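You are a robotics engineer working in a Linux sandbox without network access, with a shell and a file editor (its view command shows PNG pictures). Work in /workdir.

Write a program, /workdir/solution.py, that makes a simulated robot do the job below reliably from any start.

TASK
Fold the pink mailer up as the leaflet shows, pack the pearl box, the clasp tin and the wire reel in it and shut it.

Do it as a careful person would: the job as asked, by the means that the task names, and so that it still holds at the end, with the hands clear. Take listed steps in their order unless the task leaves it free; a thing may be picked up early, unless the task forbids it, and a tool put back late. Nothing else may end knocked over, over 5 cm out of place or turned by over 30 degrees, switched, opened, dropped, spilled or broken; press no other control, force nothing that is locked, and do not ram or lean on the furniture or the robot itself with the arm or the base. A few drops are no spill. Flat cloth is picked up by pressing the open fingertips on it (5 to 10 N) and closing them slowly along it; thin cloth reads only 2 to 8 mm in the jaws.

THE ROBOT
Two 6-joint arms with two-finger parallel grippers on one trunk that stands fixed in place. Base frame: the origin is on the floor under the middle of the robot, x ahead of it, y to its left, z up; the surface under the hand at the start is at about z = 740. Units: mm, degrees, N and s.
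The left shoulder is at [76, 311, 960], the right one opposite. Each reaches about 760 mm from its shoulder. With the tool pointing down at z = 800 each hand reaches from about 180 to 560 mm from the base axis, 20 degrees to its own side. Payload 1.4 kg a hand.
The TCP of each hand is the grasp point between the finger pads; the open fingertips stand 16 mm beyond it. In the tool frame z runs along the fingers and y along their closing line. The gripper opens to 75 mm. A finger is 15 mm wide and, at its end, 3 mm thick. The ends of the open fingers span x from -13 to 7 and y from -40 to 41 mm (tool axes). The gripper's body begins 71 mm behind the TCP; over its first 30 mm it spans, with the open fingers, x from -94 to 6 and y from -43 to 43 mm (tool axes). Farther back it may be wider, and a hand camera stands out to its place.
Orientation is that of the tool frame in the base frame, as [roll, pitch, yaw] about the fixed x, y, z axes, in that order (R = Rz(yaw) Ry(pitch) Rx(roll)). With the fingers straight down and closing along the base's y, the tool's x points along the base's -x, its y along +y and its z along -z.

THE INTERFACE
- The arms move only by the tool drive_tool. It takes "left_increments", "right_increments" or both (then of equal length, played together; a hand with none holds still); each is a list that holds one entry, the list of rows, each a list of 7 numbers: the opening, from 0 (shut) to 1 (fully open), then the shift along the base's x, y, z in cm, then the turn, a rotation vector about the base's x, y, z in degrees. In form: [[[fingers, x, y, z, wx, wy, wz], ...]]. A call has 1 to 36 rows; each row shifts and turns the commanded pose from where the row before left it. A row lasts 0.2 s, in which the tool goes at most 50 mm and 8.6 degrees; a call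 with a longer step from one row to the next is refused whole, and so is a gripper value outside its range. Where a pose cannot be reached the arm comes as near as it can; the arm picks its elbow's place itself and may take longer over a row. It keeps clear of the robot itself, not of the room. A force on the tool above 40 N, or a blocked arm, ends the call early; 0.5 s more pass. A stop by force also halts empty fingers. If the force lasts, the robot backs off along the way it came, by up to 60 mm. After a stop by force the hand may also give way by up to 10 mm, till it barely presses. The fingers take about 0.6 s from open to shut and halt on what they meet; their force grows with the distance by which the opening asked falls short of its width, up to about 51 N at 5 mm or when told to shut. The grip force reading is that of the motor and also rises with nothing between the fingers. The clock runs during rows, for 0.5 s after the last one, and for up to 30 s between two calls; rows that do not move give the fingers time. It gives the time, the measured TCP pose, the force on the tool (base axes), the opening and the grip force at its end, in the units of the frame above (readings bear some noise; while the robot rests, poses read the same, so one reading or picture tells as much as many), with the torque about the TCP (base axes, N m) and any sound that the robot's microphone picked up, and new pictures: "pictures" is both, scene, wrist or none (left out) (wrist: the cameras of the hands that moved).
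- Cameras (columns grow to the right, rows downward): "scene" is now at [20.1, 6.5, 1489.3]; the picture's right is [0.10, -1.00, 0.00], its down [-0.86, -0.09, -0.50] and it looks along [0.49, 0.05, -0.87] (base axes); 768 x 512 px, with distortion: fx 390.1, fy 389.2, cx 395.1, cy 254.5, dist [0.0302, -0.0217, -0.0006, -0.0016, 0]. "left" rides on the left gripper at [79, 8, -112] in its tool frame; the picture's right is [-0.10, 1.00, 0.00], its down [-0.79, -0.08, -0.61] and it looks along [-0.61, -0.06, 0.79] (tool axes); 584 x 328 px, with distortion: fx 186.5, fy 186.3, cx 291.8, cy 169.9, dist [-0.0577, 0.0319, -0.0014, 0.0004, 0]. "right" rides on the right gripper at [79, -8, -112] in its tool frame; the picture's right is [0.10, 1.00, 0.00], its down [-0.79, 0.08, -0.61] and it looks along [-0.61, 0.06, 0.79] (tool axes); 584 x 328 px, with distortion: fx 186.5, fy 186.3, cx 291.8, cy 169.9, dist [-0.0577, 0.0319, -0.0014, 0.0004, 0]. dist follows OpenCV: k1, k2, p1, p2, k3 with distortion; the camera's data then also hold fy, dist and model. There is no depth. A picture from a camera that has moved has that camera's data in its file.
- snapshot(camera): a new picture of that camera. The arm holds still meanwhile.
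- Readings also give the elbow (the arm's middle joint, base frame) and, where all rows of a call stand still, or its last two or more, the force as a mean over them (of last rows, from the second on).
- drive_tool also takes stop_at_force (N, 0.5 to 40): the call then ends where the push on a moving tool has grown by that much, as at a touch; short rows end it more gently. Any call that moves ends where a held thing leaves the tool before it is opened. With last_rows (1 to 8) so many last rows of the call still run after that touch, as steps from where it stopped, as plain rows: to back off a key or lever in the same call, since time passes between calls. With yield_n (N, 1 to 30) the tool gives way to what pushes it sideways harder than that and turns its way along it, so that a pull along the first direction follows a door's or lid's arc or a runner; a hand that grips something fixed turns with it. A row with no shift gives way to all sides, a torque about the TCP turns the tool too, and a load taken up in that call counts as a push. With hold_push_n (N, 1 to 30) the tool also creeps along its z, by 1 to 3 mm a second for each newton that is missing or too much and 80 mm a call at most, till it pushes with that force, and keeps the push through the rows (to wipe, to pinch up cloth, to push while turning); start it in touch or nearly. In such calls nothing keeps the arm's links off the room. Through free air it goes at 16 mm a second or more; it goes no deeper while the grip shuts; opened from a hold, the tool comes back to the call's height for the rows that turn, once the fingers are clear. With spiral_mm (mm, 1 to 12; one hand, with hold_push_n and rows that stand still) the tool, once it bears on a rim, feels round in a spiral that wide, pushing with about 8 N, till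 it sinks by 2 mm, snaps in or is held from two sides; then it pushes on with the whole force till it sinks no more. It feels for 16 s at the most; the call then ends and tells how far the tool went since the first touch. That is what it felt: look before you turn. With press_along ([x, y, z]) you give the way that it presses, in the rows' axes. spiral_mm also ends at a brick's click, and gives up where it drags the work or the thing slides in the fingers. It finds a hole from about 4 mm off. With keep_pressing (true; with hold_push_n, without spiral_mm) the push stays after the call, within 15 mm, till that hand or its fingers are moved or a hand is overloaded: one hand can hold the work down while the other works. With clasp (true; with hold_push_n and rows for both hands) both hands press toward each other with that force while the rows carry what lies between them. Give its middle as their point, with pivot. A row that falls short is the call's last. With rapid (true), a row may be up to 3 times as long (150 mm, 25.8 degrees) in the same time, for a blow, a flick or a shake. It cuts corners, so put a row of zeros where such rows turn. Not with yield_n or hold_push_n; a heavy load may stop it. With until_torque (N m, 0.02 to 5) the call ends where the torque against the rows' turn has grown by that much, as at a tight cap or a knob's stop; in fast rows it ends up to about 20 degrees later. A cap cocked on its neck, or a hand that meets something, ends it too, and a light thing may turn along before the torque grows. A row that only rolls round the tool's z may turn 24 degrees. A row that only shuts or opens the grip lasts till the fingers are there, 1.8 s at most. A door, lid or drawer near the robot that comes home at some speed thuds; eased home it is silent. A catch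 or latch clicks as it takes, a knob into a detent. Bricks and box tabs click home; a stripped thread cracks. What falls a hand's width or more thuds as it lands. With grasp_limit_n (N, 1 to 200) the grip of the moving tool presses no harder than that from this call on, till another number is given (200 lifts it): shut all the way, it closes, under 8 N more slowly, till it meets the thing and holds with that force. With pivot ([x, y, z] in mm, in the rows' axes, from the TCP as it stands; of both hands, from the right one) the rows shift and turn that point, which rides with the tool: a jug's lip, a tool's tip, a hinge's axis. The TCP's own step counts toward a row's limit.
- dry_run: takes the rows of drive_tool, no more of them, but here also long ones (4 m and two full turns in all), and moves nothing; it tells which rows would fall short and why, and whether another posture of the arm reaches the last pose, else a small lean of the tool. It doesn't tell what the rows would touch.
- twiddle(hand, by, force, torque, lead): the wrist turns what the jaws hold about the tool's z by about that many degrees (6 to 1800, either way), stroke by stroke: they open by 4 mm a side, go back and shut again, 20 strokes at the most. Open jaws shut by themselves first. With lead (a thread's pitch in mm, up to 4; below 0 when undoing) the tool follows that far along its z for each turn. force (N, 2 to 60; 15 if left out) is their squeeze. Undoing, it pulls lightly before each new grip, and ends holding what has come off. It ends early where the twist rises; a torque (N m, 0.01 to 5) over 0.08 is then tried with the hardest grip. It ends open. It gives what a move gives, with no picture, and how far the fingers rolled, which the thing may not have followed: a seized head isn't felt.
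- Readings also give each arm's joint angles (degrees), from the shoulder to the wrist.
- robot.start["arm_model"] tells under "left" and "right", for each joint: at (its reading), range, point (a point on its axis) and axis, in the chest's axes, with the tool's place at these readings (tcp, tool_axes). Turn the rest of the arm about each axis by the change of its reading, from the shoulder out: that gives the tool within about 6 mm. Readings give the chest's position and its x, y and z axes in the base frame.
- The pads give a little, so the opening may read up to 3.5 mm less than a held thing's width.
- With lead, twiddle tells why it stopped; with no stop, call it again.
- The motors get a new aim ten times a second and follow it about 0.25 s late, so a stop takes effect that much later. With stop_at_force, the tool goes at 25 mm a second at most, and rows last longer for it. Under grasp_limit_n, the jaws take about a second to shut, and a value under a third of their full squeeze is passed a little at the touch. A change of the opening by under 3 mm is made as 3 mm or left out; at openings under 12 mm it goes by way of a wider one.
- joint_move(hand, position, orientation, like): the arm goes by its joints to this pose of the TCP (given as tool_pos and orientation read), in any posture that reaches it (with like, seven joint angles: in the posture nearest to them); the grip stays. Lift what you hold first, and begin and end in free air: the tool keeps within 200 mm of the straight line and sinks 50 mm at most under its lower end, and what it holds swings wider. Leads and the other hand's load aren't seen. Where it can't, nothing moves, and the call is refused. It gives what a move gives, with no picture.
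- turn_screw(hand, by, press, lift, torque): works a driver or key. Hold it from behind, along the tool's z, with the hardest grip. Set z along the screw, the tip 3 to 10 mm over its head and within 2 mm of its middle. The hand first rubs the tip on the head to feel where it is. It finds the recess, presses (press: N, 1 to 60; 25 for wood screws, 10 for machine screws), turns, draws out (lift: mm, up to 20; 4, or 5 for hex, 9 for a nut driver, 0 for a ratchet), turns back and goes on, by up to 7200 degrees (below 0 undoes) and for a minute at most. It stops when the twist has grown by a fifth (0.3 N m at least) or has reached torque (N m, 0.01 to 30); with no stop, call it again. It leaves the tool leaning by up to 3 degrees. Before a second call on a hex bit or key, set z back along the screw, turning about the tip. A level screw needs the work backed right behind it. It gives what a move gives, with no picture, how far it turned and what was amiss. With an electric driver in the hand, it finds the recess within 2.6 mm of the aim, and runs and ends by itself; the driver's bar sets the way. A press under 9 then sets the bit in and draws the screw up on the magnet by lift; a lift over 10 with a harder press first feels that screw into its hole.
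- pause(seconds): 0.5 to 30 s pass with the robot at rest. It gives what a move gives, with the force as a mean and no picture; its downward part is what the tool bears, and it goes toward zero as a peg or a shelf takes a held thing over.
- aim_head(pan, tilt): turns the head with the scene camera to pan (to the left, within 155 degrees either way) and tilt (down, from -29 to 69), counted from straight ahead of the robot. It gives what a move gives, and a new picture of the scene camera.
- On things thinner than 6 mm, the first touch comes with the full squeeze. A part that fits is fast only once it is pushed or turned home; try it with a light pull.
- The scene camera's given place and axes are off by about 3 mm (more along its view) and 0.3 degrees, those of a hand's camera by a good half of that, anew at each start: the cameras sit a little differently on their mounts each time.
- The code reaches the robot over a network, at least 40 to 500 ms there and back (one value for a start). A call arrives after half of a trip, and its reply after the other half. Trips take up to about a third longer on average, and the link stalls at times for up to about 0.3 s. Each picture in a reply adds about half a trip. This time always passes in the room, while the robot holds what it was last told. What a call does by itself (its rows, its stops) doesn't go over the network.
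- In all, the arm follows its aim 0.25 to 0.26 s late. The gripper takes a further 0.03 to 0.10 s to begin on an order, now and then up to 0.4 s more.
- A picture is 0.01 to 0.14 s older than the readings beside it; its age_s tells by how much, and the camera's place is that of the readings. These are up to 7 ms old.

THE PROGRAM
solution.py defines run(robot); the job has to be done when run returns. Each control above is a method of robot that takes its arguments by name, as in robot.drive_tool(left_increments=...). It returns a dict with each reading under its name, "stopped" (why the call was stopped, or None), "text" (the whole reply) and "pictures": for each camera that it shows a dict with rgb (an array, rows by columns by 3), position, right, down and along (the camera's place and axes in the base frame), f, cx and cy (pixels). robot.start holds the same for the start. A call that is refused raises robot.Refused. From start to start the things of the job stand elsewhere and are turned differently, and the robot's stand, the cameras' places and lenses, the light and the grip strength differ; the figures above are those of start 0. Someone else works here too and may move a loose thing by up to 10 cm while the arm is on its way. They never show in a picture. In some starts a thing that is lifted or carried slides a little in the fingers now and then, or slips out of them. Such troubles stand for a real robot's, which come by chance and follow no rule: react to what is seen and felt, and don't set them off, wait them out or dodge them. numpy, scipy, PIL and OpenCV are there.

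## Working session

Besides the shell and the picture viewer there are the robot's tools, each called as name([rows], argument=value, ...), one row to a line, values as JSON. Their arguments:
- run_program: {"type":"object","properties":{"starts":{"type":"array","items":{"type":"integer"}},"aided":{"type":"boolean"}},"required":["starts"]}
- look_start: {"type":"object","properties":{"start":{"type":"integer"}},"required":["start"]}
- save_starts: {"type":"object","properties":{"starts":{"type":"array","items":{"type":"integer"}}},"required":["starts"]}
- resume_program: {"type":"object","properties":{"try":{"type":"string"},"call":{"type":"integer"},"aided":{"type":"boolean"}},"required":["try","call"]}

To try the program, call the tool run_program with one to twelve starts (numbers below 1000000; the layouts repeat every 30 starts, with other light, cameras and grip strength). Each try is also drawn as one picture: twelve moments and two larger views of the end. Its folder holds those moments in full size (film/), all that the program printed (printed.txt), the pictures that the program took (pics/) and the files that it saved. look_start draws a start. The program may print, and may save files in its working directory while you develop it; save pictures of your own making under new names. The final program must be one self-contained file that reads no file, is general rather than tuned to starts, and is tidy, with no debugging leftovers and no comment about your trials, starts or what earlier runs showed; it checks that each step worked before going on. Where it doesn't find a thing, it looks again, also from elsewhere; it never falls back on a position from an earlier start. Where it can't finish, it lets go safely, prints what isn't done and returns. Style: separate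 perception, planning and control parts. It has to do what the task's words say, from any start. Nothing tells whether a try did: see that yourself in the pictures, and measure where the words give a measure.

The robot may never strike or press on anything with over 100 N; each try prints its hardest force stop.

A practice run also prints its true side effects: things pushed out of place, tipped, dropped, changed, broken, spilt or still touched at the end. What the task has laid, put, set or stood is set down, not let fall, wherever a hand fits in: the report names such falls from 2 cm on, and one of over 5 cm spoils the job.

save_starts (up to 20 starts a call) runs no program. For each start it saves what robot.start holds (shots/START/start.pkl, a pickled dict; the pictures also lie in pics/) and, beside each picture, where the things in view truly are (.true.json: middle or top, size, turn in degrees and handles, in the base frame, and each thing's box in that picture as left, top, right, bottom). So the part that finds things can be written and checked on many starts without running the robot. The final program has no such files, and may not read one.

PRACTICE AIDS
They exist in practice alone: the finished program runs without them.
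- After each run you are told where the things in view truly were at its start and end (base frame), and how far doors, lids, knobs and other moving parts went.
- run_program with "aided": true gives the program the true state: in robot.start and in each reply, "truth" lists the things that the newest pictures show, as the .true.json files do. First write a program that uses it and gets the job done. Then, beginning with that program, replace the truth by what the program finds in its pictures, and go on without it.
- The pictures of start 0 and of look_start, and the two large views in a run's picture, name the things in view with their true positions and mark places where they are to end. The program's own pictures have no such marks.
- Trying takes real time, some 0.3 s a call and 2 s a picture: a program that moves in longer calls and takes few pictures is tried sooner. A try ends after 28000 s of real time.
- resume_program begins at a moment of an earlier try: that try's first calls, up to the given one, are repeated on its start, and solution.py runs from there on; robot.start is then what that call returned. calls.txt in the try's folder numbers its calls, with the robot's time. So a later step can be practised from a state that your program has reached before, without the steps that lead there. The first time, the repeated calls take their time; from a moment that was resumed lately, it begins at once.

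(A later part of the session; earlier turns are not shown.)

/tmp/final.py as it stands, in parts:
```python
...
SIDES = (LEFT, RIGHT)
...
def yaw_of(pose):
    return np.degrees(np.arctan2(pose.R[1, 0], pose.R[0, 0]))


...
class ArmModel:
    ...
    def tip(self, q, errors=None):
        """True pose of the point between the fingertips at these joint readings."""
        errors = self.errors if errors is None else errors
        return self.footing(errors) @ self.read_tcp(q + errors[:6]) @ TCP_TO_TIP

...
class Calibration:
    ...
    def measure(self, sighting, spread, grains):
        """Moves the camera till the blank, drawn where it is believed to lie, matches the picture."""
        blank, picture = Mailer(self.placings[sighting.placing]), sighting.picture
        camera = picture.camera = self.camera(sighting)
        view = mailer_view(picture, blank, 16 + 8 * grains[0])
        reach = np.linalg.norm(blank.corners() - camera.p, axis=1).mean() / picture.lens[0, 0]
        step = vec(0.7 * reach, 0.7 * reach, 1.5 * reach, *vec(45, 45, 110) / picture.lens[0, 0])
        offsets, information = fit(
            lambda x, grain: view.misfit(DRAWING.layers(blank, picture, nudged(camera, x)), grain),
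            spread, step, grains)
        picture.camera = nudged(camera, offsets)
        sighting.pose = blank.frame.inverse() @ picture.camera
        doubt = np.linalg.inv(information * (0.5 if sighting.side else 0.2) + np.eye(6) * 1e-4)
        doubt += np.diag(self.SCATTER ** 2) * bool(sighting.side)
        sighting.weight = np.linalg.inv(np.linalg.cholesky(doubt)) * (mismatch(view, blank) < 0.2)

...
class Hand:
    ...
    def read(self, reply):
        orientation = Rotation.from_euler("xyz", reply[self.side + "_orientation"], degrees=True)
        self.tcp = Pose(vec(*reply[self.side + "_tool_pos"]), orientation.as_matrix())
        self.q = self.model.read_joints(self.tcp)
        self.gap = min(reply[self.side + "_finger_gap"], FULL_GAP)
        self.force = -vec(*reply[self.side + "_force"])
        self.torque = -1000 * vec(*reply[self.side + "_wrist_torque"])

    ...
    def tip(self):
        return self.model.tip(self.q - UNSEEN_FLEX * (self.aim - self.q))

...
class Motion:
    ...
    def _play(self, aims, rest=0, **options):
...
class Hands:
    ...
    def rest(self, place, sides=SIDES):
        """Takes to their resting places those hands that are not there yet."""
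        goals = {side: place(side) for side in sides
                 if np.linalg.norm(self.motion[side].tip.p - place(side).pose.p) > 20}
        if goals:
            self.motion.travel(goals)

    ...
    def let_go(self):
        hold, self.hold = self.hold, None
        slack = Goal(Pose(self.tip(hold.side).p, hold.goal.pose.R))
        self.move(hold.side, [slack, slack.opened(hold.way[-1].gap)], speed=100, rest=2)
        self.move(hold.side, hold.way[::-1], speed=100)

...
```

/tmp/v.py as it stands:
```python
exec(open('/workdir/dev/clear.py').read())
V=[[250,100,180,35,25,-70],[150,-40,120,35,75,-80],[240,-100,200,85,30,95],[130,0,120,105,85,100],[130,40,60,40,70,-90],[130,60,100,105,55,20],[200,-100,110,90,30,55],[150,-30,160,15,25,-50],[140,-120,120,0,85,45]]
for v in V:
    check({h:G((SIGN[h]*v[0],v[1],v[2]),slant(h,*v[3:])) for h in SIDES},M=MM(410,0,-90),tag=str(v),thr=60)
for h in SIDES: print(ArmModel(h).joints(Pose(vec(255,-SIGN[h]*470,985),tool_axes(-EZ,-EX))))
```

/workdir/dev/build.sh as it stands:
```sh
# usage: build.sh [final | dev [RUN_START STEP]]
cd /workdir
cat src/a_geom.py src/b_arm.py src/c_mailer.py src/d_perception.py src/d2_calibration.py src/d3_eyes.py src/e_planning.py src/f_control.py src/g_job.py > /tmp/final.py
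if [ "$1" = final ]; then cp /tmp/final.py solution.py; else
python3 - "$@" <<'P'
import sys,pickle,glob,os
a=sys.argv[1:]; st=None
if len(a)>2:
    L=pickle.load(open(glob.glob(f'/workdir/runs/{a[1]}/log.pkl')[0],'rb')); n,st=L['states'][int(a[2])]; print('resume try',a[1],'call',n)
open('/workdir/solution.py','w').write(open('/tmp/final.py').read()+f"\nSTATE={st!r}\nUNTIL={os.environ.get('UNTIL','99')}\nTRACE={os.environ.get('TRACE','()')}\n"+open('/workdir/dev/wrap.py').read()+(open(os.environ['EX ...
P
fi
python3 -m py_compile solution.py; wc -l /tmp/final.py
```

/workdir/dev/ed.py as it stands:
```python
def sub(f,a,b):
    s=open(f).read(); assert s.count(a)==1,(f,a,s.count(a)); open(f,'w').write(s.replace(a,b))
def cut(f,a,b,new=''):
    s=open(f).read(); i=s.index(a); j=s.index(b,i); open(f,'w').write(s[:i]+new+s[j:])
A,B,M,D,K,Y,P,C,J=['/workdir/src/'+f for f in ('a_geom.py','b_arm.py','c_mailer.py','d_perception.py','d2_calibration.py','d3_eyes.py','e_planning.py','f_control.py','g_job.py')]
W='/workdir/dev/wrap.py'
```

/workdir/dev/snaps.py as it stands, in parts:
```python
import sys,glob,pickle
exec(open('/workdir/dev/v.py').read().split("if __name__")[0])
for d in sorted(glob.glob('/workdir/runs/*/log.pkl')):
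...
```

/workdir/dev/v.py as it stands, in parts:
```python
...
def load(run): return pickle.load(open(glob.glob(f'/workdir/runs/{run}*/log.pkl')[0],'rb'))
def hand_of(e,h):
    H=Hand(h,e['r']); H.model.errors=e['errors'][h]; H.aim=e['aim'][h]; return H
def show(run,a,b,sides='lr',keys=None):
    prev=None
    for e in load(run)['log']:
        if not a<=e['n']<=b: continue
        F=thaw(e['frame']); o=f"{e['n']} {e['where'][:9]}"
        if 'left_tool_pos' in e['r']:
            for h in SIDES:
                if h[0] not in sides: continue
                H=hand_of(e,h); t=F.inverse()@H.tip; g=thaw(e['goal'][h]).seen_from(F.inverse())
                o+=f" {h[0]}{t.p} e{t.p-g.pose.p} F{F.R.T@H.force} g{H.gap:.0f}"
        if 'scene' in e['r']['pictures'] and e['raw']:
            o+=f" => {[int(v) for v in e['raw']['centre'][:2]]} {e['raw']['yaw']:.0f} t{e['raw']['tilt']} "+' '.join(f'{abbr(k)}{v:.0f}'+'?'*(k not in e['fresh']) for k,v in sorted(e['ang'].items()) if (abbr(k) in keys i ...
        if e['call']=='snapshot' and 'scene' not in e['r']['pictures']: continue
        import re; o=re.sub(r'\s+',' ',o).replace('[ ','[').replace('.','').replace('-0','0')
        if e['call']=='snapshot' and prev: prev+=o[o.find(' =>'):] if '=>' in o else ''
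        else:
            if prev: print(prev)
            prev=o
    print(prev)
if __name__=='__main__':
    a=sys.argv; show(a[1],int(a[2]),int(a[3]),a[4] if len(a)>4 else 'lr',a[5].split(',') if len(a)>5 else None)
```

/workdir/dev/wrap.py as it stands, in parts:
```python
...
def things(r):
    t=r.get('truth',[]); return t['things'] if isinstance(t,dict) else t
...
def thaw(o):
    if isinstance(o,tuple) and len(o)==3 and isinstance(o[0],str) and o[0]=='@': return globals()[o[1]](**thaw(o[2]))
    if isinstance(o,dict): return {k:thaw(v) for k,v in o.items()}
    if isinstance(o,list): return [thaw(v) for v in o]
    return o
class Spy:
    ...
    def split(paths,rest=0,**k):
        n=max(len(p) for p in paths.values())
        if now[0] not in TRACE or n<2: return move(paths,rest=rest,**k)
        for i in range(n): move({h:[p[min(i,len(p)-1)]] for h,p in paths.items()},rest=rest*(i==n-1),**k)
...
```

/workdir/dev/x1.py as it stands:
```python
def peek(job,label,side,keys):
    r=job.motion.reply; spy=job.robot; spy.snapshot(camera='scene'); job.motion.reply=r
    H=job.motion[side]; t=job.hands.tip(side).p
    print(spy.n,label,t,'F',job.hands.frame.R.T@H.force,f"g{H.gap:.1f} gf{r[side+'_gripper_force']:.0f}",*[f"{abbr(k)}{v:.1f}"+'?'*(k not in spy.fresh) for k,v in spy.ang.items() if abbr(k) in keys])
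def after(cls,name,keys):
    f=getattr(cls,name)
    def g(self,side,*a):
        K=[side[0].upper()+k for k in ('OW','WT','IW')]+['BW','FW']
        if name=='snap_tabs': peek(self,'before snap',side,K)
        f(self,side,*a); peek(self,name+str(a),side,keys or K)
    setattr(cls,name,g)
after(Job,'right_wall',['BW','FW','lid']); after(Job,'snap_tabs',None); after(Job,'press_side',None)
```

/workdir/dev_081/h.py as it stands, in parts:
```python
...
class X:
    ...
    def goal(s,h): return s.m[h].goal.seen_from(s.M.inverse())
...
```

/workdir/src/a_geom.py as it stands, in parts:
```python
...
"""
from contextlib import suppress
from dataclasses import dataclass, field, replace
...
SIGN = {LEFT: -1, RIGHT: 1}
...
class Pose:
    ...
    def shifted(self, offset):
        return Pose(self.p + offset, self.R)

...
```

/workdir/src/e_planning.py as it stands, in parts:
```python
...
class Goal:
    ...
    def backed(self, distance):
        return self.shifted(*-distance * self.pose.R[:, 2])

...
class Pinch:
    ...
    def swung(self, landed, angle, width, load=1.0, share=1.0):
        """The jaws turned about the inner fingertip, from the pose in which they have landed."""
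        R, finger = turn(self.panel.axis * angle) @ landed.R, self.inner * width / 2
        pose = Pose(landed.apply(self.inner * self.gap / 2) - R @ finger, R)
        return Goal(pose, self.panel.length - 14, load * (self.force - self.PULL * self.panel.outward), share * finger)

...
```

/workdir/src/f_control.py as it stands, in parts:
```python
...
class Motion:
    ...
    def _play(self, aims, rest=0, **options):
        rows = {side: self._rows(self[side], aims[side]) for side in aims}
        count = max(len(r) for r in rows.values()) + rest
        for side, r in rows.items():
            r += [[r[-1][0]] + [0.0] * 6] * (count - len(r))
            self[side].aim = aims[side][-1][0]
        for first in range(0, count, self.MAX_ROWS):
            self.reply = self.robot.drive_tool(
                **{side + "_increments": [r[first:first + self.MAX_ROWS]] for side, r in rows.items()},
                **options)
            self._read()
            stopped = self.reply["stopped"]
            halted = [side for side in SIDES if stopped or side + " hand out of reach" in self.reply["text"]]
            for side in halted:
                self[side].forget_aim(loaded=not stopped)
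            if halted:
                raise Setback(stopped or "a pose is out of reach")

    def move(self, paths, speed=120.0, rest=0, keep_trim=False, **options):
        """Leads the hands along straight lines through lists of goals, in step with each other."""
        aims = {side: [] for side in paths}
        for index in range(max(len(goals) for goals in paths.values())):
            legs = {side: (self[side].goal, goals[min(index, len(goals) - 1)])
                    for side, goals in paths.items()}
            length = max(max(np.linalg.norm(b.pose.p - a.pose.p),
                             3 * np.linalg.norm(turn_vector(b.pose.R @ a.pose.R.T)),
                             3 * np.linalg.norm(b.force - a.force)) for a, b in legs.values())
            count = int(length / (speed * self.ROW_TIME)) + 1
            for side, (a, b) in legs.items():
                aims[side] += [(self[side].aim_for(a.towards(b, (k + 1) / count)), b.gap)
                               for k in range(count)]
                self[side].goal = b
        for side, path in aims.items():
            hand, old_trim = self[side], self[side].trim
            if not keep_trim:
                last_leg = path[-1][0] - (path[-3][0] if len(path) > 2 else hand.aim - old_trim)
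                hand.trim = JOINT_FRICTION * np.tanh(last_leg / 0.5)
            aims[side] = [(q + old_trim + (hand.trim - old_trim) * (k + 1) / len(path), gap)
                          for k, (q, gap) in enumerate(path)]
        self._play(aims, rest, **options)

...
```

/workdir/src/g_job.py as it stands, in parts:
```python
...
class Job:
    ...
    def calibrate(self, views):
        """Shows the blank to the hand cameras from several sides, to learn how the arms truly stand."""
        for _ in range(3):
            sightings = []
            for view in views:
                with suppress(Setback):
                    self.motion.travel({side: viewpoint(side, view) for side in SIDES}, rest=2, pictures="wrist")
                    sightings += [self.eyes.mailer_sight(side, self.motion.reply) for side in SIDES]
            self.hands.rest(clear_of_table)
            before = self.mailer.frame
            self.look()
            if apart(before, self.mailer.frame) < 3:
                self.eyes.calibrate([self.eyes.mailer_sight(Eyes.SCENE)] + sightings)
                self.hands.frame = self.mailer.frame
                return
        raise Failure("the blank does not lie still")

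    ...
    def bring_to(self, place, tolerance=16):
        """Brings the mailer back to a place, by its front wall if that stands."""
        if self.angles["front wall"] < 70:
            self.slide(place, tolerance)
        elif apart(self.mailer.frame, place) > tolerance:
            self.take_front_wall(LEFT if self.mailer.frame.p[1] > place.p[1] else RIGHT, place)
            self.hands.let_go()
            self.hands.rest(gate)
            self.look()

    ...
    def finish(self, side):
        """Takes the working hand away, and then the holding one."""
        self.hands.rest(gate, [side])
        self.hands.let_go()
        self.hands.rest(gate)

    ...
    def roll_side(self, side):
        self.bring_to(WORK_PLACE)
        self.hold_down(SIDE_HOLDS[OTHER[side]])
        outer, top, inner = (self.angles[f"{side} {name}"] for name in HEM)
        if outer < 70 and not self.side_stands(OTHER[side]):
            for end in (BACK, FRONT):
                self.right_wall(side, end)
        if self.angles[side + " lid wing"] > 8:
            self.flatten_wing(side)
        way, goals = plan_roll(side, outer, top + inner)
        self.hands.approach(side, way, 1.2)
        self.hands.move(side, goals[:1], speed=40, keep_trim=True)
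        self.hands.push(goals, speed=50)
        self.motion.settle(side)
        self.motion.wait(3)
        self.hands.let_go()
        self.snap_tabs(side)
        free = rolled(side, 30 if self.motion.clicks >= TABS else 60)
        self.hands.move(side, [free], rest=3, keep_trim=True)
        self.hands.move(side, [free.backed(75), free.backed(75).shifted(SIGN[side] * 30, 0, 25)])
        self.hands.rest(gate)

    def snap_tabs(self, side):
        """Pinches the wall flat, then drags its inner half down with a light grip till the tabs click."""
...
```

```bash
cd /workdir && head -20 src/a_geom.py && cat > /tmp/e.py <<'E'
exec(open('/workdir/dev/ed.py').read())
sub(C,'''            halted = [side for side''','''            if stopped and "left the tool" in stopped:
                return self._go_on(aims, first + int(re.search(r"\\d+", stopped)[0]), rest, **options)
            halted = [side for side''')
sub(C,'''    def move(self, paths, speed=120.0''','''    def _go_on(self, aims, done, rest, **options):
        """Card that springs away from the fingers stops the robot; this takes up the rest of the way."""
        remaining = {}
        for side, hand in self.hands.items():
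            path = aims.get(side, [(hand.aim, hand.goal.gap)])
            remaining[side], hand.aim = path[min(done, len(path) - 1):], hand.q
        self._play(remaining, rest, **options)

    def move(self, paths, speed=120.0''')
sub(J,'''        self.hands.let_go()
        self.snap_tabs(side)''','''        self.snap_tabs(side)''')
sub(J,'''free.backed(75).shifted(SIGN[side] * 30, 0, 25)])
        self.hands.rest(gate)
''','''free.backed(75).shifted(SIGN[side] * 30, 0, 25)])
        self.finish(side)
''')
sub(J,'''        with suppress(Setback):
            self.hands.move(side, [pinch.swung(landed, angle, width) for angle in pinch.SWING],
                            keep_trim=True, speed=32, rest=13)
''','''        with suppress(Setback):
            self.hands.move(side, [pinch.swung(landed, angle, width) for angle in pinch.SWING],
                            keep_trim=True, speed=32, rest=13)
''')
sub(A,'from contextlib','import re\nfrom contextlib')
E
python3 /tmp/e.py; EXP=dev/x1.py UNTIL=8 sh dev/build.sh dev 105_start3 7
```

```text
"""Folds a roll-end mailer from its flat blank, packs three things in it and shuts it.

Parts: geometry and models, perception, planning, control, and the job itself.
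Units are mm, degrees and N. The mailer's own frame has X to the right of someone
who faces its front wall, Y towards the lid and Z up from the table.
"""
from contextlib import suppress
from dataclasses import dataclass, field, replace
from itertools import product

import cv2
import numpy as np
from scipy.ndimage import map_coordinates
from scipy.optimize import least_squares
from scipy.spatial.transform import Rotation

TABLE_Z = 740.0
LEFT, RIGHT = "left", "right"
SIDES = (LEFT, RIGHT)
SIGN = {LEFT: -1, RIGHT: 1}
resume try 105_start3 call 361
2238 /tmp/final.py
```

resume_program(try="105_start3", call=361, aided=true)

```text
start 3: the program ran to its end; ended at 983 s after 107 calls; force stops 0; side effects: none; picture: runs/114_start3/film.png
truly, at the start (base frame, mm): pink mailer middle [360.0, 81.0, 741.0], turned -101.0 degrees; pearl box middle [483.0, 364.0, 748.0], turned 34.0 degrees; pink mailer inside top [364.0, 81.0, 743.0], turned -101.0 degrees; clasp tin middle [375.0, 389.0, 748.0], turned -152.0 degrees; wire reel middle [511.0, -336.0, 748.0], turned -61.0 degrees; pink mailer right front ear middle [253.0, -21.0, 741.0], turned to -0.0 degrees (shut 90.0, open 0.0); pink mailer right outer wall middle [336.0, -46.0, 741.0], turned to -0.0 degrees (shut 90.0, open 0.0); pink mailer right wall top middle [330.0, -81.0, 741.0], turned to 0.0 degrees (shut 90.0, open 0.0); pink mailer right inner wall middle [323.0, -114.0, 741.0], turned to 0.0 degrees (shut 90.0, open 0.0); pink mailer front wall middle [274.0, 97.0, 741.0], turned to 0.0 degrees (shut 90.0, open 0.0); pink mailer left front ear middle [297.0, 215.0, 741.0], turned to -0.0 degrees (shut 90.0, open 0.0); pink mailer right back ear middle [423.0, -52.0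, 741.0], turned to 0.0 degrees (shut 90.0, open 0.0); pink mailer left wall top middle [390.0, 243.0, 741.0], turned to 0.0 degrees (shut 90.0, open 0.0); pink mailer left outer wall middle [384.0, 209.0, 741.0], turned to -0.0 degrees (shut 90.0, open 0.0); pink mailer left inner wall middle [396.0, 277.0, 741.0], turned to 0.0 degrees (shut 90.0, open 0.0); pink mailer back wall middle [446.0, 65.0, 741.0], turned to -0.0 degrees (shut 90.0, open 0.0)
truly, at the end (base frame, mm): pink mailer middle [450.0, -9.0, 741.0], turned -89.0 degrees; pearl box middle [500.0, 441.0, 748.0], turned 18.0 degrees; pink mailer inside top [454.0, -9.0, 743.0], turned -89.0 degrees; clasp tin middle [377.0, 440.0, 748.0], turned -144.0 degrees; wire reel middle [545.0, -412.0, 748.0], turned -74.0 degrees; pink mailer right lid wing middle [521.0, -118.0, 858.0], turned to -5.6 degrees (shut 90.0, open 0.0); pink mailer right wall top middle [451.0, -104.0, 805.0], turned to 83.9 degrees (shut 90.0, open 0.0); pink mailer left lid wing middle [516.0, 102.0, 859.0], turned to 0.1 degrees (shut 90.0, open 0.0); pink mailer left wall top middle [449.0, 87.0, 805.0], turned to 81.4 degrees (shut 90.0, open 0.0); pink mailer right outer wall middle [451.0, -107.0, 773.0], turned to 89.6 degrees (shut 90.0, open 0.0); pink mailer right inner wall middle [451.0, -100.0, 774.0], turned to 95.5 degrees (shut 90.0, open 0.0); pink mailer left outer wall middle [449.0, 90.0, 773.0], turned to 89.6 degrees (shut 90.0, open 0.0); pink mailer left inner wall middle [449.0, 83.0, 775.0], turned to 97.8 degrees (shut 90.0, open 0.0); pink mailer tuck flap middle [533.0, -8.0, 940.0], turned to -0.7 degrees (shut 90.0, open 0.0); pink mailer lid middle [517.0, -8.0, 859.0], turned to -9.9 degrees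 (shut 90.0, open 0.0); pink mailer front wall middle [393.0, -9.0, 773.0], turned to 89.3 degrees (shut 90.0, open 0.0)
truly, parts that move: pink mailer right front ear turns from 90 (shut) to 0 (open) degrees: -0 at the start, -18.1 to 172 on the way, 89.5 at the end; pink mailer right outer wall turns from 90 (shut) to 0 (open) degrees: -0 at the start, -0.1 to 90.4 on the way, 89.6 at the end; pink mailer right wall top turns from 90 (shut) to 0 (open) degrees: 0 at the start, -0.3 to 98.7 on the way, 83.9 at the end; pink mailer right inner wall turns from 90 (shut) to 0 (open) degrees: 0 at the start, 0 to 106 on the way, 95.5 at the end; pink mailer front wall turns from 90 (shut) to 0 (open) degrees: 0 at the start, 0 to 143 on the way, 89.3 at the end; pink mailer left front ear turns from 90 (shut) to 0 (open) degrees: -0 at the start, -18.1 to 169.7 on the way, 89.5 at the end; pink mailer right back ear turns from 90 (shut) to 0 (open) degrees: 0 at the start, -44.8 to 154 on the way, 89.5 at the end; pink mailer left wall top turns from 90 (shut) to 0 (open) degrees: 0 at the start, -0.1 to 93.2 on the way, 81.4 at the end
376 right_wall('back',) [-211.  -53.  193.] F [-0.  1.  0.] g0.0 gf21 FW77.4 BW84.5 lid-9.8
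390 right_wall('front',) [-209.  -53.  191.] F [ 0. -2. -1.] g0.0 gf20 FW84.5 BW84.5 lid-9.8
406 before snap [-82. -11.  15.] F [-1. -2.  0.] g31.9 gf0 FW84.8 LWT93.2 LOW89.2 LIW63.6 BW84.8
 ! 417 snap_tabs heard: click, click
420 snap_tabs() [-100.   -6.   16.] F [-0.  1.  0.] g30.1 gf0 FW87.6 LWT81.5 LOW89.6 LIW97.8 BW87.6
450 before snap [ 82. -10.  18.] F [ 1. -1. -1.] g31.6 gf0 ROW89.4 RWT98.4 RIW57.7 FW87.9 BW88.0
 ! 451 snap_tabs stopped in row 3 (right hand): the held thing left the tool; the commanded pose is now the measured one
 ! 454 snap_tabs heard: click, click
457 snap_tabs() [105. -13.  10.] F [ 2. -2.  1.] g30.3 gf1 ROW89.6 RWT83.6 RIW96.8 FW89.1 BW89.0
DONE calls 468 t 982 cpu 8
```

```bash
cd /workdir && cat > dev/items.py <<'E'
exec(open('/workdir/dev/v.py').read().split("if __name__")[0])
a=sys.argv; L=load(a[1])['log']; prev=None
for e in L:
    if not int(a[2])<=e['n']<=int(a[3]): continue
    o=f"{e['n']} {e['where'][:9]} {e['call'][:4]} {' '.join(e['r']['pictures'])}"
    if 'left_tool_pos' in e['r']:
        for h in SIDES:
            if h[0] in a[4]: H=hand_of(e,h); o+=f" {h[0]}{H.tip.p} e{H.tip.p-thaw(e['goal'][h]).pose.p} g{H.gap:.0f}"
    if e['r']['pictures']:
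        o+=' true '+' '.join(f"{x['name'][:5]}{[round(v) for v in x['centre']]}{x['yaw']:.0f}" for x in things(e['r']) if 'pink' not in x['name'] and 'centre' in x)
    I=' '.join(f"{i.name[:5]}{i.pose.p[:2]}{yaw_of(i.pose):.0f}" for i in thaw(e['items']) if i.pose)
    if I!=prev: print('   believed',I); prev=I
    import re; print(re.sub(r'\s+',' ',o).replace('[ ','[').replace('.','').replace('-0','0'))
E
python3 dev/items.py 105_start3 472 540 lr | cut -c1-190
```

```text
   believed pearl[501. 440.]19 clasp[380. 440.]-11 wire [ 517. -440.]3
472 lock_side snap right true pearl[500, 441, 748]18 clasp[377, 440, 748]-144 wire [545, -412, 748]-74
473 pick driv l[504 441 815] e[0 0 1] g68 r[391 -201 928] e[1 -1 -2] g0
474 pick snap left true pearl[461, 401, 748]18 clasp[377, 440, 748]-144 wire [545, -412, 748]-74
   believed pearl[471. 410.]19 clasp[380. 440.]-11 wire [ 517. -440.]3
475 break_off driv l[503 440 866] e[-1 -1 1] g68 r[391 -201 928] e[1 -1 -2] g0
476 find driv l[256 471 988] e[1 1 3] g0 r[256 -471 982] e[1 -1 -3] g0
477 find snap scene true pearl[461, 401, 748]18 clasp[377, 440, 748]-144 wire [545, -412, 748]-74
   believed pearl[463. 401.]18 clasp[380. 440.]-11 wire [ 517. -440.]3
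478 pack driv l[390 202 932] e[0 2 2] g0 r[392 -202 931] e[2 -2 1] g0
479 pack snap scene true pearl[461, 401, 748]18 clasp[377, 440, 748]-144 wire [545, -412, 748]-74
480 pick driv l[464 403 814] e[-2 2 1] g68 r[392 -202 931] e[2 -2 1] g0
481 pick snap left true pearl[461, 401, 748]18 clasp[377, 440, 748]-144 wire [545, -412, 748]-74
   believed pearl[465. 403.]18 clasp[380. 440.]-11 wire [ 517. -440.]3
482 pick driv l[468 405 767] e[1 1 2] g68 r[392 -202 931] e[2 -2 1] g0
483 pick driv l[465 403 745] e[-2 -1 1] g68 r[392 -202 931] e[2 -2 1] g0
484 pick driv l[467 404 744] e[0 0 0] g45 r[392 -202 931] e[2 -2 1] g0
485 pick driv l[468 406 790] e[1 2 1] g45 r[392 -202 931] e[2 -2 1] g0
486 put_in driv l[423 246 806] e[-1 1 -1] g45 r[392 -202 931] e[2 -2 1] g0
487 confirm snap scene true pearl[417, 249, 811]-3 clasp[377, 440, 748]-144 wire [545, -412, 748]-74
488 put_in driv l[450 -3 765] e[-1 3 1] g45 r[391 -201 931] e[1 -1 1] g0
489 put_in driv l[450 -6 747] e[-1 1 -1] g45 r[391 -201 931] e[1 -1 1] g0
490 put_in driv l[450 -6 746] e[-1 1 -2] g54 r[391 -201 931] e[1 -1 1] g0
   believed pearl[451.  -6.]-3 clasp[380. 440.]-11 wire [ 517. -440.]3
491 put_in driv l[426 155 833] e[2 0 1] g54 r[391 -201 931] e[1 -1 1] g0
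492 put_in driv l[389 202 932] e[-1 2 2] g0 r[391 -201 931] e[1 -1 1] g0
493 put_in snap scene true pearl[442, -4, 751]-4 clasp[377, 440, 748]-144 wire [545, -412, 748]-74
   believed pearl[447.  -3.]-3 clasp[380. 440.]-11 wire [ 517. -440.]3
494 pick driv l[380 440 813] e[-1 -1 0] g68 r[391 -201 931] e[1 -1 1] g0
495 pick snap left true pearl[442, -4, 751]-4 clasp[377, 440, 748]-144 wire [545, -412, 748]-74
   believed pearl[447.  -3.]-3 clasp[381. 441.]1 wire [ 517. -440.]3
496 pick driv l[381 441 766] e[-1 -1 1] g68 r[391 -201 931] e[1 -1 1] g0
497 pick driv l[382 441 744] e[0 -1 1] g68 r[391 -201 931] e[1 -1 1] g0
498 pick driv l[381 444 743] e[-1 2 0] g43 r[391 -201 931] e[1 -1 1] g0
499 pick driv l[379 443 789] e[-3 1 1] g18 r[391 -201 931] e[1 -1 1] g0
500 break_off driv l[379 442 840] e[-1 -1 0] g0 r[391 -201 931] e[0 0 0] g0
501 find driv l[253 470 985] e[-2 0 0] g0 r[254 -469 985] e[-1 1 0] g0
502 find snap scene true pearl[442, -4, 751]-4 clasp[371, 443, 748]-136 wire [545, -412, 748]-74
   believed pearl[447.  -3.]-3 clasp[374. 443.]0 wire [ 517. -440.]3
503 pack driv l[389 200 932] e[-1 0 2] g0 r[391 -200 932] e[1 0 2] g0
504 pack snap scene true pearl[442, -4, 751]-4 clasp[371, 443, 748]-136 wire [545, -412, 748]-74
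505 pick driv l[374 444 812] e[-1 1 -1] g68 r[391 -200 932] e[1 0 2] g0
506 pick snap left true pearl[442, -4, 751]-4 clasp[371, 443, 748]-136 wire [545, -412, 748]-74
   believed pearl[447.  -3.]-3 clasp[375. 444.]-1 wire [ 517. -440.]3
507 pick driv l[376 443 765] e[0 -1 0] g68 r[391 -200 932] e[1 0 2] g0
508 pick driv l[375 445 744] e[-1 1 0] g68 r[391 -200 932] e[1 0 2] g0
509 pick driv l[374 447 743] e[-2 2 0] g42 r[391 -200 932] e[1 0 2] g0
510 pick driv l[374 445 791] e[-2 1 3] g42 r[391 -200 932] e[1 0 2] g0
511 put_in driv l[416 245 811] e[-4 0 0] g42 r[391 -200 932] e[1 0 2] g0
512 confirm snap scene true pearl[442, -4, 751]-4 clasp[413, 252, 817]107 wire [545, -412, 748]-74
513 put_in driv l[447 44 767] e[-1 1 -2] g42 r[391 -200 932] e[1 0 2] g0
514 put_in driv l[449 44 754] e[0 0 2] g42 r[391 -200 932] e[1 0 2] g0
515 put_in driv l[451 43 754] e[2 -1 2] g51 r[391 -200 932] e[1 0 2] g0
   believed pearl[447.  -3.]-3 clasp[449.  43.]-3 wire [ 517. -440.]3
516 put_in driv l[419 156 836] e[-1 1 0] g51 r[390 -200 932] e[0 0 2] g0
517 put_in driv l[387 201 928] e[-3 1 -2] g0 r[390 -200 932] e[0 0 2] g0
518 put_in snap scene true pearl[441, -4, 751]-3 clasp[445, 48, 751]107 wire [545, -412, 748]-74
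   believed pearl[447.  -3.]-3 clasp[450.  49.]0 wire [ 517. -440.]3
519 pick driv l[387 201 928] e[-3 1 -2] g0 r[520 -441 814] e[2 -1 0] g68
520 pick snap right true pearl[441, -4, 751]-3 clasp[445, 48, 751]107 wire [545, -412, 748]-74 ribbo[795, -510, 750]180 ribbo[815, -410, 750]180
   believed pearl[447.  -3.]-3 clasp[450.  49.]0 wire [ 551. -413.]-2
521 break_off driv l[387 201 928] e[-3 1 -2] g0 r[520 -440 863] e[0 1 0] g68
522 find driv l[252 471 983] e[-3 1 -2] g0 r[255 -469 984] e[0 1 -1] g0
523 find snap scene true pearl[441, -4, 751]-3 clasp[445, 48, 751]107 wire [545, -412, 748]-74
   believed pearl[447.  -3.]-3 clasp[450.  49.]0 wire [ 545. -412.]1
524 pack driv l[390 199 930] e[0 -1 0] g0 r[391 -200 932] e[1 0 2] g0
525 pack snap scene true pearl[441, -4, 751]-3 clasp[445, 48, 751]107 wire [545, -412, 748]-74
526 pick driv l[390 199 930] e[0 -1 0] g0 r[546 -412 813] e[-1 0 0] g68
527 pick snap right true pearl[441, -4, 751]-3 clasp[445, 48, 751]107 wire [545, -412, 748]-74 ribbo[795, -510, 750]180 ribbo[815, -410, 750]180
   believed pearl[447.  -3.]-3 clasp[450.  49.]0 wire [ 551. -413.]-7
528 pick driv l[390 199 930] e[0 -1 0] g0 r[551 -411 764] e[-1 2 -1] g68
529 pick driv l[390 199 930] e[0 -1 0] g0 r[553 -413 745] e[1 0 2] g68
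530 pick driv l[390 199 930] e[0 -1 0] g0 r[553 -415 744] e[1 -1 1] g47
531 pick driv l[390 199 930] e[0 -1 0] g0 r[552 -413 786] e[0 1 -2] g47
532 put_in driv l[390 199 930] e[0 -1 0] g0 r[389 -254 809] e[-2 0 -2] g47
533 confirm snap scene true pearl[441, -4, 751]-3 clasp[445, 48, 751]107 wire [385, -261, 816]27
534 put_in driv l[390 199 930] e[0 -1 0] g0 r[440 -60 766] e[-2 -2 -3] g47
535 put_in driv l[390 199 930] e[0 -1 0] g0 r[441 -58 753] e[-1 0 2] g47
536 put_in driv l[390 199 930] e[0 -1 0] g0 r[445 -57 754] e[3 1 3] g56
   believed pearl[447.  -3.]-3 clasp[450.  49.]0 wire [442. -58.]-3
537 put_in driv l[390 199 930] e[0 -1 0] g0 r[401 -161 837] e[0 3 1] g56
538 put_in driv l[390 199 930] e[0 -1 0] g0 r[389 -200 928] e[-1 0 -2] g0
539 put_in snap scene true pearl[440, -4, 751]-4 clasp[444, 48, 751]107 wire [438, -65, 751]27
   believed pearl[447.  -3.]-3 clasp[450.  49.]0 wire [440. -64.]-8
540 shut snap scene true pearl[440, -4, 751]-4 clasp[444, 48, 751]107 wire [438, -65, 751]27
```

```bash
cd /workdir && cat src/d_perception.py
```

```text
# ======================================================================================
# Perception
# ======================================================================================

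class Picture:
    """An undistorted picture as maps of colour, with its camera and the pixels that are clear."""

    def __init__(self, shot):
        self.lens = np.array([[shot["f"], 0, shot["cx"]], [0, shot["fy"], shot["cy"]], [0, 0, 1]])
        axes = Rotation.from_matrix(np.column_stack([shot["right"], shot["down"], shot["along"]]))
        self.camera = Pose(vec(*shot["position"]), axes.as_matrix())
        rgb = np.asarray(shot["rgb"], np.float32)
        size = [-(-n // 16) * 16 for n in rgb.shape[1::-1]]
        maps = cv2.initUndistortRectifyMap(self.lens, vec(*shot["dist"]), None, self.lens, size, cv2.CV_32FC1)
        inside = cv2.remap(np.ones(rgb.shape[:2], np.uint8), *maps, cv2.INTER_NEAREST)
        self.clear = cv2.erode(inside, np.ones((5, 5), np.uint8))
        rgb = cv2.GaussianBlur(cv2.remap(rgb, *maps, cv2.INTER_LINEAR), (0, 0), 0.6)
        red, green, blue = np.log(rgb + 8).transpose(2, 0, 1)
        self.light, self.warmth = (red + green + blue) / 3, red - blue
        magenta = red + blue - 2 * green
        card = cv2.erode((abs(magenta - 0.4) < 0.17).astype(np.uint8), np.ones((5, 5), np.uint8)) > 0
        level = np.median(magenta[card]) if card.sum() > 300 else 0.38
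        self.pink = np.clip((magenta - level + 0.26) / 0.2, 0, 1) * (self.warmth > -0.3)

    def project(self, points, camera=None):
        """Pixels of points; those behind the camera land far outside the picture."""
        local = (camera or self.camera).inverse().apply(points)
        return local[..., :2] / np.maximum(local[..., 2:], 4) * self.lens.diagonal()[:2] + self.lens[:2, 2]

    def at_height(self, pixel, z):
        ray = self.camera.R @ np.linalg.solve(self.lens, vec(*pixel, 1))
        return self.camera.p + ray * (z - self.camera.p[2]) / ray[2]

    def sample(self, values, points):
        return map_coordinates(values, np.moveaxis(self.project(points), -1, 0)[::-1], order=1)

    def hide(self, bodies):
        """Marks the pixels that convex bodies may cover."""
        for points in bodies:
            if self.camera.inverse().apply(points)[:, 2].max() > 15:
                cv2.fillConvexPoly(self.clear, cv2.convexHull(self.project(points).astype(np.int32)), 0)


class View:
    """A window of a picture in which a drawing of a model is compared with a map of what is seen."""

    def __init__(self, picture, seen, around, margin, coarseness=1):
        pixels, limit = picture.project(around), np.array(seen.shape[::-1])
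        self.low = np.clip((pixels.min(0) - margin) // 16 * 16, 0, limit - 16).astype(int)
        high = np.clip((pixels.max(0) + margin) // 16 * 16 + 16, self.low + 16, limit).astype(int)
        window = np.s_[self.low[1]:high[1], self.low[0]:high[0]]
        self.picture, self.coarseness, self.levels = picture, coarseness, {}
        self.seen, self.clear = seen[window].astype(np.float32), picture.clear[window].astype(np.float32)

    def misfit(self, layers, grain):
        """Drawing less picture, at `grain` pixels a cell. A layer is polygons and their value."""
        grain *= self.coarseness
        size = (self.seen.shape[1] // grain, self.seen.shape[0] // grain)
        if grain not in self.levels:
            self.levels[grain] = [cv2.resize(a, size, interpolation=cv2.INTER_AREA)
                                  for a in (self.seen * self.clear, self.clear)]
        seen, clear = self.levels[grain]
        canvas = np.zeros((size[1] * 4, size[0] * 4), np.uint8)
        for polygons, value in layers:
            corners = ((polygons - self.low + 0.5) * 4 / grain - 0.5) * 16
            cv2.fillPoly(canvas, corners.round().astype(np.int32), 255 * value, cv2.LINE_8, 4)
        drawn = cv2.resize(canvas, size, interpolation=cv2.INTER_AREA) * np.float32(1 / 255)
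        return cv2.GaussianBlur(drawn * clear - seen, (0, 0), 1.0).ravel()


def fit(misfit, spread, step, grains):
    """Robust Gauss-Newton from coarse to fine: the best offsets and what the pictures tell of them.

    `step` is the change of each offset that moves the drawing by about a pixel.
    """
    offsets, prior = np.zeros(len(spread)), np.diag(1 / vec(*spread) ** 2)
    for grain in grains:
        steps = 0.7 * grain * vec(*step)
        for _ in range(7):
            error = misfit(offsets, grain)
            slopes = np.array([misfit(offsets + d, grain) - misfit(offsets - d, grain)
                               for d in np.diag(steps)]) / (2 * steps[:, None])
            weighted = slopes * (3 / (1 + (error / 0.35) ** 2))
            information = weighted @ slopes.T
            change = np.linalg.solve(information + prior, -weighted @ error - prior @ offsets)
            offsets = offsets + np.clip(1.2 * change, -3 * steps, 3 * steps)
            if (abs(change) < 0.15 * steps).all():
                break
    return offsets, information


class MailerDrawing:
    """Draws the mailer as a camera sees it: pink faces, and cut edges that are not pink."""

    ORIGIN = vec(-240, -130)

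    def __init__(self):
        self.chart = np.full((430, 480), -1, np.int32)
        for index, panel in enumerate(PANELS.values()):
            cv2.fillPoly(self.chart, [(panel.outline[:, :2] - self.ORIGIN).round().astype(np.int32)], index)
        self.outlines, owners, cuts = [], [], []
        for index, (name, panel) in enumerate(PANELS.items()):
            corners = panel.outline
            points = np.vstack([np.linspace(a, b, int(np.linalg.norm(b - a) / 14) + 1, endpoint=False)
                                for a, b in zip(corners, np.roll(corners, -1, 0))])
            self.outlines.append(np.array([points + EZ * CARD / 2, points - EZ * CARD / 2]))
            joined = [p for n, p in PANELS.items() if p.parent and name in (n, p.parent)]
            for a, b in zip(points, np.roll(points, -1, 0)):
                if not any(abs((vec(a, b) - p.crease) @ p.outward).max() < 0.1 for p in joined):
                    owners.append(index)
                    cuts.append([a + EZ * CARD / 2, b + EZ * CARD / 2, b - EZ * CARD / 2, a - EZ * CARD / 2])
        self.owners, self.cuts = np.array(owners), np.array(cuts)

    def layers(self, mailer, picture, camera=None):
        poses = [mailer.frame @ pose for pose in mailer.placements().values()]
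        camera = camera or picture.camera
        faces = [(face[None], 1) for pose, outline in zip(poses, self.outlines)
                 for face in picture.project(pose.apply(outline), camera)]
        origins, axes = np.array([pose.p for pose in poses]), np.array([pose.R for pose in poses])
        cuts = self.cuts @ axes[self.owners].transpose(0, 2, 1) + origins[self.owners, None]
        outward = np.cross(cuts[:, 1] - cuts[:, 0], cuts[:, 0] - cuts[:, 3])
        outward /= np.linalg.norm(outward, axis=1, keepdims=True)
        middles = cuts.mean(1) + outward
        facing = ((camera.p - middles) * outward).sum(1) > 0
        cuts, middles = cuts[facing], middles[facing]
        starts, eye = (middles - origins[:, None]) @ axes, (camera.p - origins[:, None]) @ axes
        share = starts[..., 2] / (starts[..., 2] - eye[..., 2] + 1e-9)
        hits = starts[..., :2] + share[..., None] * (eye - starts)[..., :2] - self.ORIGIN
        hits = np.clip(hits, 0, (479, 429)).round().astype(int)
        struck = self.chart[hits[..., 1], hits[..., 0]] == np.arange(len(poses))[:, None]
        hidden = (struck & (share > 0) & (share < 1)).any(0)
        return faces + [(picture.project(cuts[~hidden], camera), 0)]


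DRAWING = MailerDrawing()


def mailer_view(picture, mailer, margin=40, coarseness=1):
    return View(picture, picture.pink, mailer.corners(), margin, coarseness)


def mailer_misfit(views, mailer, grain):
    return np.concatenate([view.misfit(DRAWING.layers(mailer, view.picture), grain) for view in views])


def mailer_cost(views, mailer, grain=2):
    return np.log1p((mailer_misfit(views, mailer, grain) / 0.35) ** 2).sum()


def fit_mailer(views, mailer, creases=(), grains=(4, 2, 1)):
    """The mailer moved on the table, and folded at the given creases, to match the pictures."""
    def changed(x):
        moved = Mailer(mailer.frame.turned(EZ * x[2], mailer.frame.p).shifted(vec(x[0], x[1], 0)), mailer.angles)
        return moved.folded({name: mailer.angles[name] + by for name, by in zip(creases, x[3:])})

    levers = [max(PANELS[name].length, {"back wall": 150, "lid": 130}.get(name, 50)) for name in creases]
    offsets, _ = fit(lambda x, grain: mailer_misfit(views, changed(x), grain),
                     [40, 40, 15] + [10] * len(creases), [2, 2, 0.8] + [150 / r for r in levers], grains)
    return changed(offsets)


def search_mailer(picture, mailer, yaws):
    """Looks for the mailer, folded as given, all over the picture and at all these headings."""
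    card = cv2.morphologyEx((picture.pink > 0.5) * picture.clear, cv2.MORPH_OPEN, np.ones((3, 3), np.uint8))
    count, _, stats, middles = cv2.connectedComponentsWithStats(card)
    if count < 2 or stats[1:, cv2.CC_STAT_AREA].max() < 1500:
        return None
    corners = mailer.placed(Pose(np.zeros(3))).corners()
    middle = (corners.min(0) + corners.max(0)) / 2
    spot = picture.at_height(middles[1 + stats[1:, cv2.CC_STAT_AREA].argmax()], TABLE_Z + middle[2])
    views = [View(picture, picture.pink, spot[None], 180)]
    guesses = [mailer.placed(on_table(*(spot - turn(EZ * yaw) @ middle)[:2], yaw)) for yaw in yaws]
    guesses = [fit_mailer(views, guess, grains=(8, 4)) for guess in guesses]
    return fit_mailer(views, min(guesses, key=lambda guess: mailer_cost(views, guess)), grains=(2, 1))


def mismatch(view, mailer):
    """Share of the mailer's area in the picture that the model fails to explain."""
    wrong = abs(view.misfit(DRAWING.layers(mailer, view.picture), 2)) > 0.6
    return 4 * wrong.sum() / max((view.seen * view.clear).sum(), 500)


def locate_mailer(picture, guesses, creases=()):
    """The guess that fits the picture best, sought farther afield if none fits well where it is."""
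    views = [View(picture, picture.pink, np.vstack([guess.corners() for guess in guesses]), 100)]
    best = min((fit_mailer(views, guess, creases, (4, 2)) for guess in guesses), key=lambda m: mailer_cost(views, m))
    if mismatch(views[0], best) > 0.25:
        elsewhere = search_mailer(picture, best, range(0, 360, 30))
        if elsewhere and mailer_cost(views, elsewhere) < 0.8 * mailer_cost(views, best):
            return elsewhere
    return best


def measure_creases(views, mailer, likely):
    """The mailer with creases at the angles that the pictures show, given likely angles for each."""
    def cost(name, angle):
        doubt = min(30, ((abs(angle - vec(*likely[name])).min()) / 12) ** 2)
        return mailer_cost(views, mailer.folded({name: angle})) + doubt

    for name in list(likely) * (2 if len(likely) > 1 else 1):
        angles = np.r_[mailer.angles[name], (-44 if "ear" in name else -16):125:7]
        mailer = mailer.folded({name: min(angles, key=lambda angle: cost(name, angle))})
    return fit_mailer(views, mailer, list(likely), (2, 1))


def has_moved(picture, mailer):
    views = [mailer_view(picture, mailer)]
    seen = fit_mailer(views, mailer, grains=(8, 4, 2))
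    return (apart(seen.frame, mailer.frame) > 8
            and mailer_cost(views, seen) < 0.8 * mailer_cost(views, mailer) - 30)


@dataclass
class Table:
    """The free depth of the table: from its front edge to the foot of the leaflet."""
    edge: float
    leaflet: float

    def holds(self, point, margin=0.0):
        return self.edge + margin < point[0] < self.leaflet - margin and abs(point[1]) < 600 - margin


def table_grid(xs, ys):
    return np.stack(np.meshgrid(xs, ys, [TABLE_Z], indexing="ij"), -1)[:, :, 0]


def wood_colour(picture):
    """Warmth and lightness of the table top."""
    grid = table_grid(np.arange(360, 680, 8.0), np.arange(-560, 560, 8.0))
    warmth, light, pink, clear = (picture.sample(values, grid) for values in
                                  (picture.warmth, picture.light, picture.pink, picture.clear))
    bare = (clear > 0) & (pink < 0.2) & (warmth > 0.25)
    return (np.median(warmth[bare]), np.median(light[bare])) if bare.sum() > 30 else (0.65, 4.3)


def find_table(picture):
    wood, _ = wood_colour(picture)
    xs, ys = np.arange(180, 960, 2.0), np.arange(-540, 541, 4.0)
    warmth, pink, clear = (picture.sample(values, table_grid(xs, ys))
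                           for values in (picture.warmth, picture.pink, picture.clear))
    known = (clear > 0) & (pink < 0.2)
    bare = ((warmth > wood - 0.14) & known).sum(1)
    edge = xs[np.argmin(np.cumsum((bare - 0.6 * known.sum(1))[xs < 450]))]
    paper = ((warmth < wood - 0.3) & known).sum(1) * 4
    behind = (paper > 250) & (xs > edge + 380)
    return Table(edge, xs[behind.argmax()] if behind.any() else xs[-1])


def find_items(picture, items, table):
    """Poses of those items that the picture shows whole, told apart by colour and size."""
    wood, wood_light = wood_colour(picture)
    foreign = np.clip((wood - 0.2 - picture.warmth) / 0.28, 0, 1) * (1 - picture.pink)
    foreign = cv2.GaussianBlur(foreign, (0, 0), 0.7)
    solid = cv2.morphologyEx((foreign > 0.5) * picture.clear, cv2.MORPH_OPEN, np.ones((5, 5), np.uint8))
    count, labels, stats, middles = cv2.connectedComponentsWithStats(solid)
    best = {}
    for label in range(1, count):
        spot = picture.at_height(middles[label], TABLE_Z + ITEM_HEIGHT / 2)
        if not table.holds(spot, 5) or picture.camera.inverse().apply(spot)[2] < 0:
            continue
        blob = labels == label
        blue = np.percentile(picture.warmth[blob], 30) < wood - 1.1
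        dark = np.percentile(picture.light[blob], 30) < wood_light - 0.1
        name = "clasp tin" if blue else "wire reel" if dark else "pearl box"
        for item in (i for i in items if i.name == name):
            pose, error = fit_item(picture, foreign, item, spot, stats[label, cv2.CC_STAT_AREA])
            if error < best.get(name, (None, 0.3))[1]:
                best[name] = pose, error
    return {name: pose for name, (pose, _) in best.items()}


def fit_item(picture, foreign, item, spot, area):
    """Lays the item's outline over a blob: its pose, and the share of its area that does not match."""
    def outline(x):
        pose = on_table(spot[0] + x[0], spot[1] + x[1], x[2])
        return cv2.convexHull(picture.project(item.corners(pose)).astype(np.float32))[:, 0]

    def misfit(x, grain):
        return view.misfit([(outline(x)[None], 1)], grain)

    expected = cv2.contourArea(outline(np.zeros(3)))
    if not 0.55 < area / expected < 1.7:
        return None, np.inf
    view = View(picture, foreign, item.corners(on_table(*spot[:2], 0)), 0.3 * np.sqrt(expected))
    yaw = 0 if item.round else min(range(0, 180, 15), key=lambda a: (misfit(vec(0, 0, a), 1) ** 2).sum())
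    scale = np.linalg.norm(spot - picture.camera.p) / picture.lens[0, 0]
    offsets, _ = fit(lambda x, grain: misfit(x + EZ * yaw, grain), (15, 15, 15), (scale, scale, 2 * scale), (2, 1))
    best = offsets + EZ * yaw
    near = np.zeros(view.seen.shape, np.uint8)
    cv2.fillConvexPoly(near, (1.25 * outline(best) - 0.25 * outline(best).mean(0) - view.low).astype(np.int32), 1)
    wrong = (abs(misfit(best, 1)) > 0.5) | (view.clear.ravel() == 0)
    return on_table(spot[0] + best[0], spot[1] + best[1], best[2]), (wrong * near.ravel()).sum() / expected
```

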